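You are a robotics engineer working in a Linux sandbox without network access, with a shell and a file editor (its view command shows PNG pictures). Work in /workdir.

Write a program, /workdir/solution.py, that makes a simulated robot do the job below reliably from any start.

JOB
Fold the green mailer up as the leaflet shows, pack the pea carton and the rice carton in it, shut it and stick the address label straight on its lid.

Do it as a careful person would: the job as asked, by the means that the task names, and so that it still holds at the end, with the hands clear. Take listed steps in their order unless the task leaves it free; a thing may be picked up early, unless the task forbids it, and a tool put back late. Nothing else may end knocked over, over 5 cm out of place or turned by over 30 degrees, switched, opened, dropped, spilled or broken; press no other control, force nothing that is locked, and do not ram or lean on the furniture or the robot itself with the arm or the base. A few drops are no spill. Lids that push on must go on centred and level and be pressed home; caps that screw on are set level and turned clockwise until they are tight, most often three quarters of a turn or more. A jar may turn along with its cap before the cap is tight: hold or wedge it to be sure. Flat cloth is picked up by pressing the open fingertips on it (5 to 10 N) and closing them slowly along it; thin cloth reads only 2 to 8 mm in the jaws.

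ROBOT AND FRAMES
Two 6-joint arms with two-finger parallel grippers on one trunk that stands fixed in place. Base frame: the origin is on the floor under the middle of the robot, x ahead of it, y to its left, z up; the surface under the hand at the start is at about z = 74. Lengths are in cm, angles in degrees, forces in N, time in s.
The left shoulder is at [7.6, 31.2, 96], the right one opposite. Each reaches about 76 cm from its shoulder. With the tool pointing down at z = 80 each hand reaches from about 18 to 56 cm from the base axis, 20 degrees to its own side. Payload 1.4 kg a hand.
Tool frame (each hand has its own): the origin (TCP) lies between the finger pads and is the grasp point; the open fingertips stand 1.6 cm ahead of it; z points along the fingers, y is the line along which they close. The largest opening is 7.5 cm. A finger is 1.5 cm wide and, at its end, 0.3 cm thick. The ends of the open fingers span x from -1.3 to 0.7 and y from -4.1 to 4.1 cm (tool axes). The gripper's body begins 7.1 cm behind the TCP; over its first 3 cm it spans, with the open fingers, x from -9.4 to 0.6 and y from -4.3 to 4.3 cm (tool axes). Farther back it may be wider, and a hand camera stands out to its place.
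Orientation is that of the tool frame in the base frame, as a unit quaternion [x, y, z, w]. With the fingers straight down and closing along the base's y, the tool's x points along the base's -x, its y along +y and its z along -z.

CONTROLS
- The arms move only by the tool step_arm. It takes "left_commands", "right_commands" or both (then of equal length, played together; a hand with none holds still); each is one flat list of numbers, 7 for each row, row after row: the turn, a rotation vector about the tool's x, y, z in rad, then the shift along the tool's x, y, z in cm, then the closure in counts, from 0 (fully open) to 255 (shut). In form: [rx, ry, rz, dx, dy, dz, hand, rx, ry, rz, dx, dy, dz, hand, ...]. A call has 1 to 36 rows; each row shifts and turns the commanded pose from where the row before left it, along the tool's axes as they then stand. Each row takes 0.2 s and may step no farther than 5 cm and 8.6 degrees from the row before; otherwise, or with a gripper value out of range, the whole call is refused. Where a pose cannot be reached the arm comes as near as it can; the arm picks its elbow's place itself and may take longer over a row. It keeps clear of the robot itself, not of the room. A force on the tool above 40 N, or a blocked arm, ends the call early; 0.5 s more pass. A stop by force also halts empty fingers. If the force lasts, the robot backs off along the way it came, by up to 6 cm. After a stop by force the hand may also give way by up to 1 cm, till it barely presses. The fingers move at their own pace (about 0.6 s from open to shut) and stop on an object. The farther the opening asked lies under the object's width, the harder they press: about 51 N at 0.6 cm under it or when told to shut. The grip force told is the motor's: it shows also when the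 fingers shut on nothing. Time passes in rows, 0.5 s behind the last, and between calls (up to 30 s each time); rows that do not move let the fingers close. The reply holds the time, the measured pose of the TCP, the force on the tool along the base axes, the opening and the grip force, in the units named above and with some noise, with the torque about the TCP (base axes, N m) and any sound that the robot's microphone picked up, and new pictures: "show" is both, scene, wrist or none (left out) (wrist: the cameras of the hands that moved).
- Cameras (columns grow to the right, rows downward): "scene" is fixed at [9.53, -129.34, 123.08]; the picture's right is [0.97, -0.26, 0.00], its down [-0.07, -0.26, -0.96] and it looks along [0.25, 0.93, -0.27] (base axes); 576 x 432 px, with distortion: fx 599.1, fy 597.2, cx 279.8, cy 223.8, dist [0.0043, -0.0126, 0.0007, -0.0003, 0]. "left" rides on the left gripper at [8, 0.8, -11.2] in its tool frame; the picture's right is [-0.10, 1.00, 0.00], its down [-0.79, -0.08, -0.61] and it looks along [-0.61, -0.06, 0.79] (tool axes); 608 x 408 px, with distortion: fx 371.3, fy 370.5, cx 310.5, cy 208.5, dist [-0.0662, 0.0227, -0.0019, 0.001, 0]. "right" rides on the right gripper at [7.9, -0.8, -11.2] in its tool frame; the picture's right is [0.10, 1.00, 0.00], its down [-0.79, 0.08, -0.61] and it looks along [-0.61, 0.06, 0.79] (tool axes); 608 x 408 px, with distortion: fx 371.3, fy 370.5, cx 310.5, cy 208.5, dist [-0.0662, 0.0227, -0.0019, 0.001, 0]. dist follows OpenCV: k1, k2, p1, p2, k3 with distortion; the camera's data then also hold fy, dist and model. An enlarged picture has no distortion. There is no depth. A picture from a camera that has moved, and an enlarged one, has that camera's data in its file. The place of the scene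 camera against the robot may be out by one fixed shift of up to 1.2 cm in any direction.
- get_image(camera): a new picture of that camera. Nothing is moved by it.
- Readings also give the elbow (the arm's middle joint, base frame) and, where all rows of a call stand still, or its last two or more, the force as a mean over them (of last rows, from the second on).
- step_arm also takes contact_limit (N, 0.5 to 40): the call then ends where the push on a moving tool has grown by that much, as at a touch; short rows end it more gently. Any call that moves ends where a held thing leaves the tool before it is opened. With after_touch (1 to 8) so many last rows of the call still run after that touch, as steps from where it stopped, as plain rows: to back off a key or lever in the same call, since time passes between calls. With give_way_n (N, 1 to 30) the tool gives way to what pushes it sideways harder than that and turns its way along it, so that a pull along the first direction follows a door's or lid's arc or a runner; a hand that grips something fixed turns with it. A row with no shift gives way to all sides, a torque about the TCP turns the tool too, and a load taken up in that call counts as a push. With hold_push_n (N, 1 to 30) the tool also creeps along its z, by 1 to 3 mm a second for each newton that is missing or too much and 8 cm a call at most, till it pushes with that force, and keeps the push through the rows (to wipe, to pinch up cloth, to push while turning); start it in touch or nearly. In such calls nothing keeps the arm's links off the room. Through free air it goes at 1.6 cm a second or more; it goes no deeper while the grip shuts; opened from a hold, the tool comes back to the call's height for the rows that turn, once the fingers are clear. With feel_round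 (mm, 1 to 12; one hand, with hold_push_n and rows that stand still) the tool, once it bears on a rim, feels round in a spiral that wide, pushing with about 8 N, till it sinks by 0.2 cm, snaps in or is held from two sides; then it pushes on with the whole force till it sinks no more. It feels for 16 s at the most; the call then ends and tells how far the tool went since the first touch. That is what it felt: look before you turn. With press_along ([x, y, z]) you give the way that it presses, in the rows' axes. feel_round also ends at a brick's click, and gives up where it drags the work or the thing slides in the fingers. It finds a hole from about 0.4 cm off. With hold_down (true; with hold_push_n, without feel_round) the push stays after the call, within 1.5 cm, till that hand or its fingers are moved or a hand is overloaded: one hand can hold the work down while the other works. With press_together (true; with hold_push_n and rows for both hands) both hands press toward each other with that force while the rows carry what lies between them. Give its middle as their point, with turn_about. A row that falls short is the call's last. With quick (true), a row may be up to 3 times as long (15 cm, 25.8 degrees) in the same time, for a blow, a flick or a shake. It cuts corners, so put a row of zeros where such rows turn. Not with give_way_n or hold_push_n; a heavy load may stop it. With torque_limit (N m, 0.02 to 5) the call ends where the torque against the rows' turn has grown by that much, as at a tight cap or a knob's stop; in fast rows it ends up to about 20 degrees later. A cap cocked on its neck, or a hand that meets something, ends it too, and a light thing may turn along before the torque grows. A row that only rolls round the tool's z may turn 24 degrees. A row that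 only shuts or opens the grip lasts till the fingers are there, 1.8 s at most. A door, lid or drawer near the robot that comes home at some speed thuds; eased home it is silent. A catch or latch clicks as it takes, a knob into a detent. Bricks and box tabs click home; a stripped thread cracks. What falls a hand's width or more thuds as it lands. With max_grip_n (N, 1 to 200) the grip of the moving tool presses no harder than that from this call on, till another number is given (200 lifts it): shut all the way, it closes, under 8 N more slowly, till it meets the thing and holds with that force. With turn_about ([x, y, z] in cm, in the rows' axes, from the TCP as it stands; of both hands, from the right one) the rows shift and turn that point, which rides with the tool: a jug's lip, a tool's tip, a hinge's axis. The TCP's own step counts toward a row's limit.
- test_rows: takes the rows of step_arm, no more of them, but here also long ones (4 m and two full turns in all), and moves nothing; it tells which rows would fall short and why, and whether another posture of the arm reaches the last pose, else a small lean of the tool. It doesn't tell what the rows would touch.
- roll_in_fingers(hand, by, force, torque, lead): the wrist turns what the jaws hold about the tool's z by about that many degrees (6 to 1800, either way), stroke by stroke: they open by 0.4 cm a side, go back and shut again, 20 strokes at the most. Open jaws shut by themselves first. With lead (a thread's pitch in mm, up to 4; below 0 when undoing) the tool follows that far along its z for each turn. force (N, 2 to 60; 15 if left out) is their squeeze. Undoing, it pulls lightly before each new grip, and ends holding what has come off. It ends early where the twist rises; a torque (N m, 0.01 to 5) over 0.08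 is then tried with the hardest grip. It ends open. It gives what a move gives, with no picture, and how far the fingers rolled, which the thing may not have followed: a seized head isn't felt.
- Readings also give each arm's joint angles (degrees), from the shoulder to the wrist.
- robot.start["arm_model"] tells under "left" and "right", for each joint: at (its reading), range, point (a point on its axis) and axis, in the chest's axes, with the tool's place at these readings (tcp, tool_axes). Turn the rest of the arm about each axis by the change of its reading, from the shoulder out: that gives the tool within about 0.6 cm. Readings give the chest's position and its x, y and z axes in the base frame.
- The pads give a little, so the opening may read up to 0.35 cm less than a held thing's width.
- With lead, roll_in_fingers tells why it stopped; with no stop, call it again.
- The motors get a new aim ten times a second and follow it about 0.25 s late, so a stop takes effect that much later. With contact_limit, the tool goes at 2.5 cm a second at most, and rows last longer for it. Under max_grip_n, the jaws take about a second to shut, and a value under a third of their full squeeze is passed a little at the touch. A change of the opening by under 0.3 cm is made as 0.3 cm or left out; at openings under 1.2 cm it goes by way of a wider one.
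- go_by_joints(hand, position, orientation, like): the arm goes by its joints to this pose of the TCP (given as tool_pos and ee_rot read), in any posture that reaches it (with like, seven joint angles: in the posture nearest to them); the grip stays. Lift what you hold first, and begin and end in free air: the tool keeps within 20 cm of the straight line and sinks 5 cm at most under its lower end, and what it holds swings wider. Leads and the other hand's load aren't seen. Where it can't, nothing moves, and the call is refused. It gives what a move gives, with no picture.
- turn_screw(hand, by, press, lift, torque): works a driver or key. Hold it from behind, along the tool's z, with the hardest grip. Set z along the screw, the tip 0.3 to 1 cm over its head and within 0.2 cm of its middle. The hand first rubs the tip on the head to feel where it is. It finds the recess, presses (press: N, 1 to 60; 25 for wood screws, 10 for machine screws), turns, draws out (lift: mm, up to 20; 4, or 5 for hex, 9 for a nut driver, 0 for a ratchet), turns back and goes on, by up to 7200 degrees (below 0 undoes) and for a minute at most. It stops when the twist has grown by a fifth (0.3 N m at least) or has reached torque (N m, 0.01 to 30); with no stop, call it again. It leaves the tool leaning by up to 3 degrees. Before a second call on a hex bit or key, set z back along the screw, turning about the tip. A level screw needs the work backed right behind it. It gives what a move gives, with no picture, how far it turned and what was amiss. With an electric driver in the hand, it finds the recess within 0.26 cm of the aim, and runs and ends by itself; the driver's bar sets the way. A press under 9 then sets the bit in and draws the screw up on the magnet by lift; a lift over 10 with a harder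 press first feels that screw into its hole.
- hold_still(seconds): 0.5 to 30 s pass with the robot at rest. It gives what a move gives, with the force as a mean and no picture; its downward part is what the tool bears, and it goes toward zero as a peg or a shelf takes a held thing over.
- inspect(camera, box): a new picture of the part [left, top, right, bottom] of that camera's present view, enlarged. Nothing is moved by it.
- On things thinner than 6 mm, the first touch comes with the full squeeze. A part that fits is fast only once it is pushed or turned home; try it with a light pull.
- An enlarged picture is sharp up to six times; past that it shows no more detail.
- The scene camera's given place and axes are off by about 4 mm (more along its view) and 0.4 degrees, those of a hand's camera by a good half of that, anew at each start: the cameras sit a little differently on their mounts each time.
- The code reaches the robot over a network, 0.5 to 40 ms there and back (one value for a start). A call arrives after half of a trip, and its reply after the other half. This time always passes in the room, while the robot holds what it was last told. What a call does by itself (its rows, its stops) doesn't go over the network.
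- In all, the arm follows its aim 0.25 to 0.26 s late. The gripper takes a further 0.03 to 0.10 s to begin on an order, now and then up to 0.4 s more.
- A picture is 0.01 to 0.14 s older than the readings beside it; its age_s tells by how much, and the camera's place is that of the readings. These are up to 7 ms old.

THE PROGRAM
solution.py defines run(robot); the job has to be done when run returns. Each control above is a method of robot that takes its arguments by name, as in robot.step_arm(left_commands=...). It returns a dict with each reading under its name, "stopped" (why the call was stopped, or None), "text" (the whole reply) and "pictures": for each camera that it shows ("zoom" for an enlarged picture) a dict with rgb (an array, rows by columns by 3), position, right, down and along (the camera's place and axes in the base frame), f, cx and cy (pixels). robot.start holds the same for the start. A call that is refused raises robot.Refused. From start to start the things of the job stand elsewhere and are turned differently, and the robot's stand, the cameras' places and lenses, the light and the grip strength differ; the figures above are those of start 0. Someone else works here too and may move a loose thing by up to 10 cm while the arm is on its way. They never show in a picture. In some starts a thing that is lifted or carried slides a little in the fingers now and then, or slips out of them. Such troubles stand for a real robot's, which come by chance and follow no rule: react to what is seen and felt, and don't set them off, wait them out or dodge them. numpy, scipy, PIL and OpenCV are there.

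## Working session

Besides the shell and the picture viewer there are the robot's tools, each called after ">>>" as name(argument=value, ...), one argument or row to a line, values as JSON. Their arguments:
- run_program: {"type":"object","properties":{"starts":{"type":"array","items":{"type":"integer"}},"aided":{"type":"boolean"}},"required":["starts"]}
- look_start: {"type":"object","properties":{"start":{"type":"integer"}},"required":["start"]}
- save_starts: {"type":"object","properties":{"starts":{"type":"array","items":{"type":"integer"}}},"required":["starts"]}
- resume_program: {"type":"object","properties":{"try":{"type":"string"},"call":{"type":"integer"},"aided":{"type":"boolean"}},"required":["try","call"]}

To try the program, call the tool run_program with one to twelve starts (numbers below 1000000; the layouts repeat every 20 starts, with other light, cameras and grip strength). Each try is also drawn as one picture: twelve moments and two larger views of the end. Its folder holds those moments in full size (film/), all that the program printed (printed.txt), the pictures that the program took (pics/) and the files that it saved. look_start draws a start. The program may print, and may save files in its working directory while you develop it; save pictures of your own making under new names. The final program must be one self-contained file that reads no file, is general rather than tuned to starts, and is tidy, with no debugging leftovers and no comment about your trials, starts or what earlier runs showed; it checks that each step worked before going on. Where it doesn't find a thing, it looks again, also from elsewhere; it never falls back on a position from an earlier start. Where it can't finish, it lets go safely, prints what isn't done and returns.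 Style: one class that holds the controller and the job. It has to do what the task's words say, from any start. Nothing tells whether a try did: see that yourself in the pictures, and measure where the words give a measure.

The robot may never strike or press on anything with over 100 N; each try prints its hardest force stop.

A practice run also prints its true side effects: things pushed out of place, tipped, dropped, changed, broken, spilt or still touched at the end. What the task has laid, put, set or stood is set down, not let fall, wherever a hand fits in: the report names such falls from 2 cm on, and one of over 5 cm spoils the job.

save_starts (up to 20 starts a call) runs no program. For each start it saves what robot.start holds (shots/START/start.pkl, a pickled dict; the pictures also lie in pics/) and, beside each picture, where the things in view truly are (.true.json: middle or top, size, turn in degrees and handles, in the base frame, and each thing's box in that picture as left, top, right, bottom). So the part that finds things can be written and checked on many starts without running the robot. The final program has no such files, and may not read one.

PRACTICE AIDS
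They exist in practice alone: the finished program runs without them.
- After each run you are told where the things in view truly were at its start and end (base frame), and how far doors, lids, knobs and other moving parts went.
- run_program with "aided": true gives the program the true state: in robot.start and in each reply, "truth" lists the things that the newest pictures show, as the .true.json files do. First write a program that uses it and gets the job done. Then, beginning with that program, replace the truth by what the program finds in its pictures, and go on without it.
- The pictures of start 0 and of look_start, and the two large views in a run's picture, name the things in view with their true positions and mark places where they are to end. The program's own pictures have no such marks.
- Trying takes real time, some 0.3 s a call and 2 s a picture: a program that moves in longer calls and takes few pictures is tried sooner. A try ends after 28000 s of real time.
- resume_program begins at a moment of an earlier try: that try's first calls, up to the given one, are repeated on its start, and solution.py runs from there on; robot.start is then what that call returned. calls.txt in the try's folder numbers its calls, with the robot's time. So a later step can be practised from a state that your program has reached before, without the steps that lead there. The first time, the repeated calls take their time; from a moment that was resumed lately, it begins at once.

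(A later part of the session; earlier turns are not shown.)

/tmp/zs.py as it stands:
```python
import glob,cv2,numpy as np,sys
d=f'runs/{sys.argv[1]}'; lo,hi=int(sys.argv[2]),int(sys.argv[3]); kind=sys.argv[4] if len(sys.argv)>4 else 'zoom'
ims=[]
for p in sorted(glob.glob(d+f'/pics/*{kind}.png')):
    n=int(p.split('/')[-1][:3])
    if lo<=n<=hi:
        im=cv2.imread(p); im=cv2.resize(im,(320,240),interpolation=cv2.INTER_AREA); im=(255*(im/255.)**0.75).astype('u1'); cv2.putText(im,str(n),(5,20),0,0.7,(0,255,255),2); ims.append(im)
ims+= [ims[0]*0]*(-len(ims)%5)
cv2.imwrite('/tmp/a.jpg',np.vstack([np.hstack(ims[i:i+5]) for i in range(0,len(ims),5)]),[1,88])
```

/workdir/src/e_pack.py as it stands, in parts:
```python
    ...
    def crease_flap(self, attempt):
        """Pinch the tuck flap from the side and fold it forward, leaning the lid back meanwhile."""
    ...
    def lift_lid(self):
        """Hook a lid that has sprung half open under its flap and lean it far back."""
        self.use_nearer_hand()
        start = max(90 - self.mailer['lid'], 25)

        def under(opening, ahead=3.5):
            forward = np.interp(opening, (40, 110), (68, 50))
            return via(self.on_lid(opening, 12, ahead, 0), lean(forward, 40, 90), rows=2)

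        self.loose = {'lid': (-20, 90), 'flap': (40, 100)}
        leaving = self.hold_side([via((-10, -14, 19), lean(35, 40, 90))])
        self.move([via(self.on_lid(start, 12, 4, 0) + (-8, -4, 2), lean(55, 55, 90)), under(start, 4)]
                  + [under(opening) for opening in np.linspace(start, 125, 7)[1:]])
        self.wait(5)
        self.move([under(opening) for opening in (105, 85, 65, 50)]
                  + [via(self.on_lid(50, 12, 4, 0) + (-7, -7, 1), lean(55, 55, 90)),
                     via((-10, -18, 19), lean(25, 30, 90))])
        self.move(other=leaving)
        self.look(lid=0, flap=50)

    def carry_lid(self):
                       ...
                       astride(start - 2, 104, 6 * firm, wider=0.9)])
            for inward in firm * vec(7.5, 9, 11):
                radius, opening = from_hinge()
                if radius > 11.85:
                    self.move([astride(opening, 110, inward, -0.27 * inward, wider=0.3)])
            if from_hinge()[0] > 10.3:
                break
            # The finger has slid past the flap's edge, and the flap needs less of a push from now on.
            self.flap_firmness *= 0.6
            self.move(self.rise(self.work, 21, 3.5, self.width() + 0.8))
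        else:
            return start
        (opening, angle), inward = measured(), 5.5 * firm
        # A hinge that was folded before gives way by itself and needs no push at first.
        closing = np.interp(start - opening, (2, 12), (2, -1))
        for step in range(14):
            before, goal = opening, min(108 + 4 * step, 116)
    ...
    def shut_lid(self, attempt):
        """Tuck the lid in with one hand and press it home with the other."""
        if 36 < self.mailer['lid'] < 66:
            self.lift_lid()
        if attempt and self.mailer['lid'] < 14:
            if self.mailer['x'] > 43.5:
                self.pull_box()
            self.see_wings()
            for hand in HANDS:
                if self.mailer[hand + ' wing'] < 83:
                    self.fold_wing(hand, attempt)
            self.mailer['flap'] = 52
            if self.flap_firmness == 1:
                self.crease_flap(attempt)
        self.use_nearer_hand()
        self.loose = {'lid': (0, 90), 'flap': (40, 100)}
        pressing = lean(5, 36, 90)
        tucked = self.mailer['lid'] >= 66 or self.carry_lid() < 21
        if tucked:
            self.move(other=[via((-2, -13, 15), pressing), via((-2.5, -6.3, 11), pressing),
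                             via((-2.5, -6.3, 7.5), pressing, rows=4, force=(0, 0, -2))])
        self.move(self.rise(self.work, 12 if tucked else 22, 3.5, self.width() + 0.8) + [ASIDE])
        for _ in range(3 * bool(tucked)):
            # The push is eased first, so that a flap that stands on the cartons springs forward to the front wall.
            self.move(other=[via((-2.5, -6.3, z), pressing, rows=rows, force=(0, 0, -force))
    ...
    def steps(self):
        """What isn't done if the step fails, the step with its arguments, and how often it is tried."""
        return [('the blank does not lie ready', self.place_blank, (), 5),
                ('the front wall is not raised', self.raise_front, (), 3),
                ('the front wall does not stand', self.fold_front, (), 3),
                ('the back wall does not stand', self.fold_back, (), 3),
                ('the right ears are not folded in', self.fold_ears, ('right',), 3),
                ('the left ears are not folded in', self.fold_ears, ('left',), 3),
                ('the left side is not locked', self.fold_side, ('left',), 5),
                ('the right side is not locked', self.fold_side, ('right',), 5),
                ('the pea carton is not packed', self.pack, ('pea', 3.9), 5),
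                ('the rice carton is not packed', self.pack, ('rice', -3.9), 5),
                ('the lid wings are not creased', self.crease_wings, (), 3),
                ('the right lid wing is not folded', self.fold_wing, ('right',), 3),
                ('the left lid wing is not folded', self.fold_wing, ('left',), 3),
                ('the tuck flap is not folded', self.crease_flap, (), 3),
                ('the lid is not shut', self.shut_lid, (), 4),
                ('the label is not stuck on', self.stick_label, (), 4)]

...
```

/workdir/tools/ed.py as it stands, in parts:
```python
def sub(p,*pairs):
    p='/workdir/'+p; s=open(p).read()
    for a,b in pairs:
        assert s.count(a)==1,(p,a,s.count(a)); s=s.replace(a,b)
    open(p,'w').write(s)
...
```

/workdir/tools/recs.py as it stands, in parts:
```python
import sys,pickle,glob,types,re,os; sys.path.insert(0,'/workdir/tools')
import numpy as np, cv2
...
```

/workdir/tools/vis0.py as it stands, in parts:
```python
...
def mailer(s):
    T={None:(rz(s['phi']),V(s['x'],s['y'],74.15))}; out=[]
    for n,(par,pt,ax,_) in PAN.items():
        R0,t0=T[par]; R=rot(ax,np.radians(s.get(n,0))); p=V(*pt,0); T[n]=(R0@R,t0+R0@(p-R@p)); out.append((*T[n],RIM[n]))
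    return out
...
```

View /tmp/a.jpg

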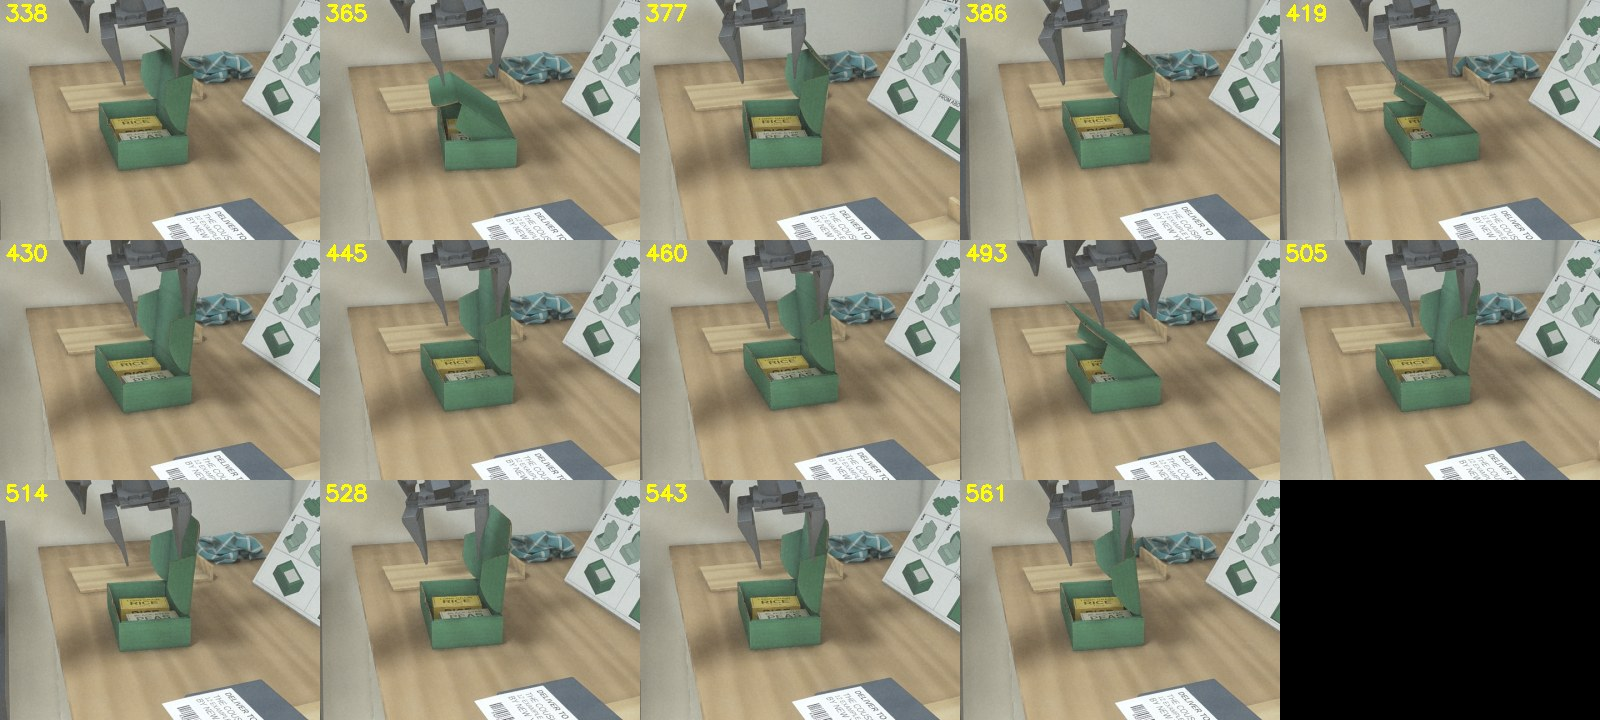

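```bash
cd /workdir; python3 /tmp/zs.py 119_start232 350 700; sed -n 305,322p src/e_pack.py >/dev/null; grep -n "def look(" -A32 src/c_vis.py; grep -n "def see_mailer" -A48 src/c_vis.py
```

```text
291:    def look(self, **expected):
292-        """Park the hands and measure the mailer, with the creases that the present step may have changed.
293-
294-        Where it isn't seen, look again from higher up. A blank that has rocked back is tipped down again.
295-        Gives the views.
296-        """
297-        self.mailer.update(expected)
298-        self.park()
299-        for higher in (None, via((-8, -16, 26), lean(0, 0, 20), 7.5), via((2, -22, 28), lean(10, 0, 60), 7.5), None):
300-            if higher:
301-                self.both([higher, dict(higher, rows=3)])
302-            views = [self.view(camera) for camera in SLOT]
303-            if not self.see_mailer(views, self.loose, *((21, 60) if higher else ())):
304-                continue
305-            if self.mailer['base'] < 5:
306-                return views
307-            pressing = lean(10, 20, 80)
308-            self.move(right=[via((1.5, -18.5, 9), pressing), via((1.5, -18.5, 0.3), pressing, rows=12),
309-                             via((1.5, -18.5, 0.3), pressing, rows=3, force=(0, 0, -3)),
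310-                             via((1.5, -18.5, 3), pressing, rows=4)])
311-            self.park()
312-        raise RuntimeError('the mailer is not to be seen')
313-
314-    def glance(self):
315-        """Measure the mailer from where the hands are; keep its last pose if it is hidden."""
316-        self.see_mailer([self.view(self.work), self.view('scene')], {}, 3, 6)
317-
318-    def see_thing(self, views, kind, guess, strict=False):
319-        """A carton or the label near the guess, or None. It has to show plainly where the guess may be anything."""
320-        for view in views:
321-            # Glare pales the wood and shadow greys the label, so the limits follow what the view shows there.
322-            mask = self.silhouette(view, self.faces(kind, guess))
323-            ring = cv2.dilate(mask, np.ones((41, 41))) > mask
253:    def see_mailer(self, views, angles, span=12, swing=30, learn=False):
254-        """Update the mailer's pose, and the creases in angles (name -> least and greatest angle)."""
255-        if self.mailer.get('right inner', 0) > 60:
256-            contents = [(rz(self.mailer['yaw']), vec(self.mailer['x'], self.mailer['y'], TABLE + z), CONTENTS_FACE)
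257-                        for z in (0.3, 3.1, LID_TOP)]
258-            for view in views:
259-                evidence = self.colours(view, 'mailer')[1]
260-                evidence[(self.silhouette(view, contents) > 0) & (evidence < 0)] = 0
261-
262-        def score(state):
263-            return self.cover(views, 'mailer', state) @ (1, -1)
264-
265-        def folded(state):
266-            for name in 2 * list(angles):
267-                tried = np.r_[state.get(name, 0), np.arange(angles[name][0], angles[name][1] + 1, 10)]
268-                state = max((dict(state, **{name: angle}) for angle in tried),
269-                            key=lambda bent: score(bent) - 0.04 * abs(bent[name] - self.mailer.get(name, 0)))
270-            return state
271-
272-        guesses = [dict(self.mailer, base=0)]
273-        if 5 < self.mailer.get('back', 0) < 60:
274-            guesses.append(dict(self.mailer, base=self.mailer['back']))
275-        state = max(guesses, key=score)
276-        moved = max((self.locate(views, guess, span, swing) for guess in guesses), key=score)
277-        far = np.hypot(moved['x'] - state['x'], moved['y'] - state['y']) > 2 or abs(moved['yaw'] - state['yaw']) > 7
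278-        places = [state, moved] if far else [state]
279-        if angles:
280-            places = [max(place, self.settled(views, place), key=score) for place in places]
281-        state = max(map(folded, places), key=score)
282-        free = dict(x=5, y=5, yaw=10, **dict.fromkeys([*angles, *['base', 'back'] * bool(state['base'])], 10))
283-        state, _, agreeing = self.fit(views, 'mailer', state, free, learn)
284-        green, missing = self.cover(views, 'mailer', state)
285-        if agreeing <= 120 if learn else agreeing < 19 + 7 * len(views) or missing > 0.4 * green:
286-            return False
287-        self.mailer = dict(state, yaw=(state['yaw'] + 180) % 360 - 180)
288-        self.set_frame(self.mailer)
289-        return True
290-
291-    def look(self, **expected):
292-        """Park the hands and measure the mailer, with the creases that the present step may have changed.
293-
294-        Where it isn't seen, look again from higher up. A blank that has rocked back is tipped down again.
295-        Gives the views.
296-        """
297-        self.mailer.update(expected)
298-        self.park()
299-        for higher in (None, via((-8, -16, 26), lean(0, 0, 20), 7.5), via((2, -22, 28), lean(10, 0, 60), 7.5), None):
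300-            if higher:
301-                self.both([higher, dict(higher, rows=3)])
```

View /tmp/a.jpg

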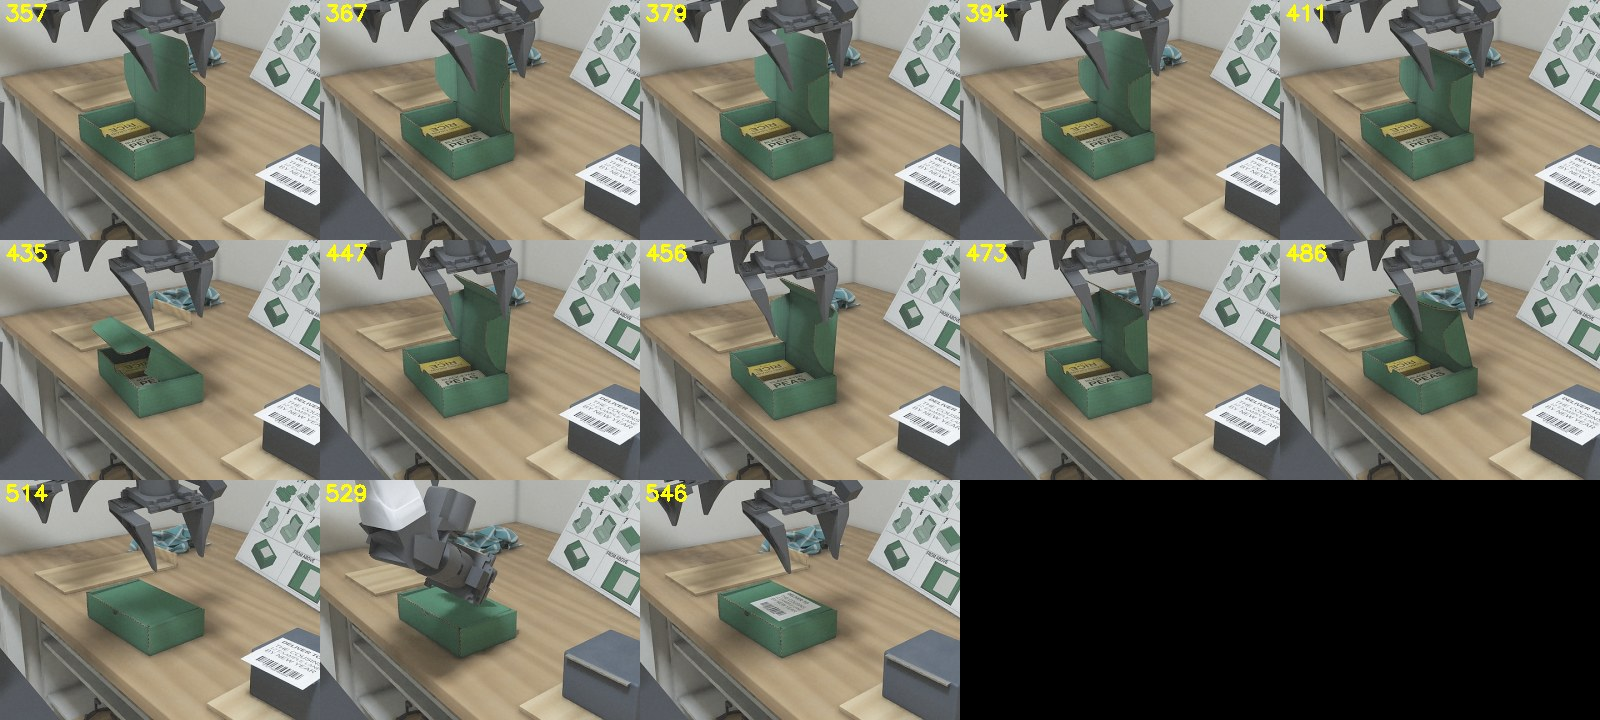

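```bash
cd /workdir; grep -h -B1 "DONE crease_flap" runs/11[257]_*/log.txt | grep LOOK | sed 's/.*err [^ ]* [^ ]* [^ ]* //; s/b=0.*true//; s/ [lr][a-zG]*e*=[-0-9?]*//2g' | awk '{print $1,$2,$(NF-4)}' | tr '\n' ';' | cut -c1-1500; python3 - <<'E'
import sys; sys.path.insert(0,'/workdir/tools')
from ed import sub
sub('src/e_pack.py',
("""        self.loose = {'lid': (-20, 90), 'flap': (40, 100)}
""","""        self.loose = {'lid': (-20, 90), 'flap': (0, 100)}
"""),
("""        if 36 < self.mailer['lid'] < 66:
            self.lift_lid()
""","""        if (14 if self.mailer['flap'] < 35 else 36) <= self.mailer['lid'] < 66:
            self.lift_lid()
"""),
("""        if attempt and self.mailer['lid'] < 14:
""","""        if attempt and self.mailer['lid'] < 14:
            unfolded = self.mailer['flap'] < 35
"""),
("""            self.mailer['flap'] = 52
            if self.flap_firmness == 1:
                self.crease_flap(attempt)
""","""            if not unfolded:
                self.mailer['flap'] = 52
            if unfolded or self.flap_firmness == 1:
                self.crease_flap(attempt)
"""),
("""        self.loose = {'lid': (0, 90), 'flap': (40, 100)}
""","""        self.loose = {'lid': (0, 90), 'flap': (0, 100)}
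"""),
("self.flap_firmness *= 0.6","self.flap_firmness = max(0.6 * firm, 0.36)"),
("('the lid is not shut', self.shut_lid, (), 4)","('the lid is not shut', self.shut_lid, (), 6)"))
E
tools/mk2.sh dev "j.TRIES=6; j.TRACE={'shut_lid'}"; rm -rf /tmp/src_120; cp -r src /tmp/src_120
cp /tmp/final_118.py /workdir/tools/final_118.py
```

```text
tf=54 lid=-1 tf=55;tf=56 lid=1 tf=54;tf=46 lid=2 tf=54;tf=61 lid=-0 tf=56;tf=50 lid=-1 tf=55;tf=51 lid=1 tf=54;tf=60 lid=1 tf=54;tf=66 lid=1 tf=56;tf=42 lid=-2 tf=54;tf=59 lid=3 tf=52;tf=60 lid=1 tf=55;tf=60 lid=1 tf=55;tf=56 lid=-1 tf=56;tf=70 lid=2 tf=54;tf=58 lid=-3 tf=57;tf=57 lid=-2 tf=56;tf=54 lid=-1 tf=54;tf=60 lid=2 tf=54;tf=61 lid=1 tf=54;tf=54 lid=-0 tf=52;tf=55 lid=1 tf=56;tf=61 lid=2 tf=54;tf=38 lid=1 tf=53;tf=56 lid=-2 tf=56;tf=60 lid=-1 tf=56;tf=54 lid=3 tf=53;tf=54 lid=-0 tf=56;tf=56 lid=-1 tf=55;tf=59 lid=1 tf=51;tf=60 lid=1 tf=53;tf=53 lid=1 tf=54;tf=80 lid=-0 tf=55;tf=59 lid=-1 tf=55;tf=55 lid=1 tf=54;
```

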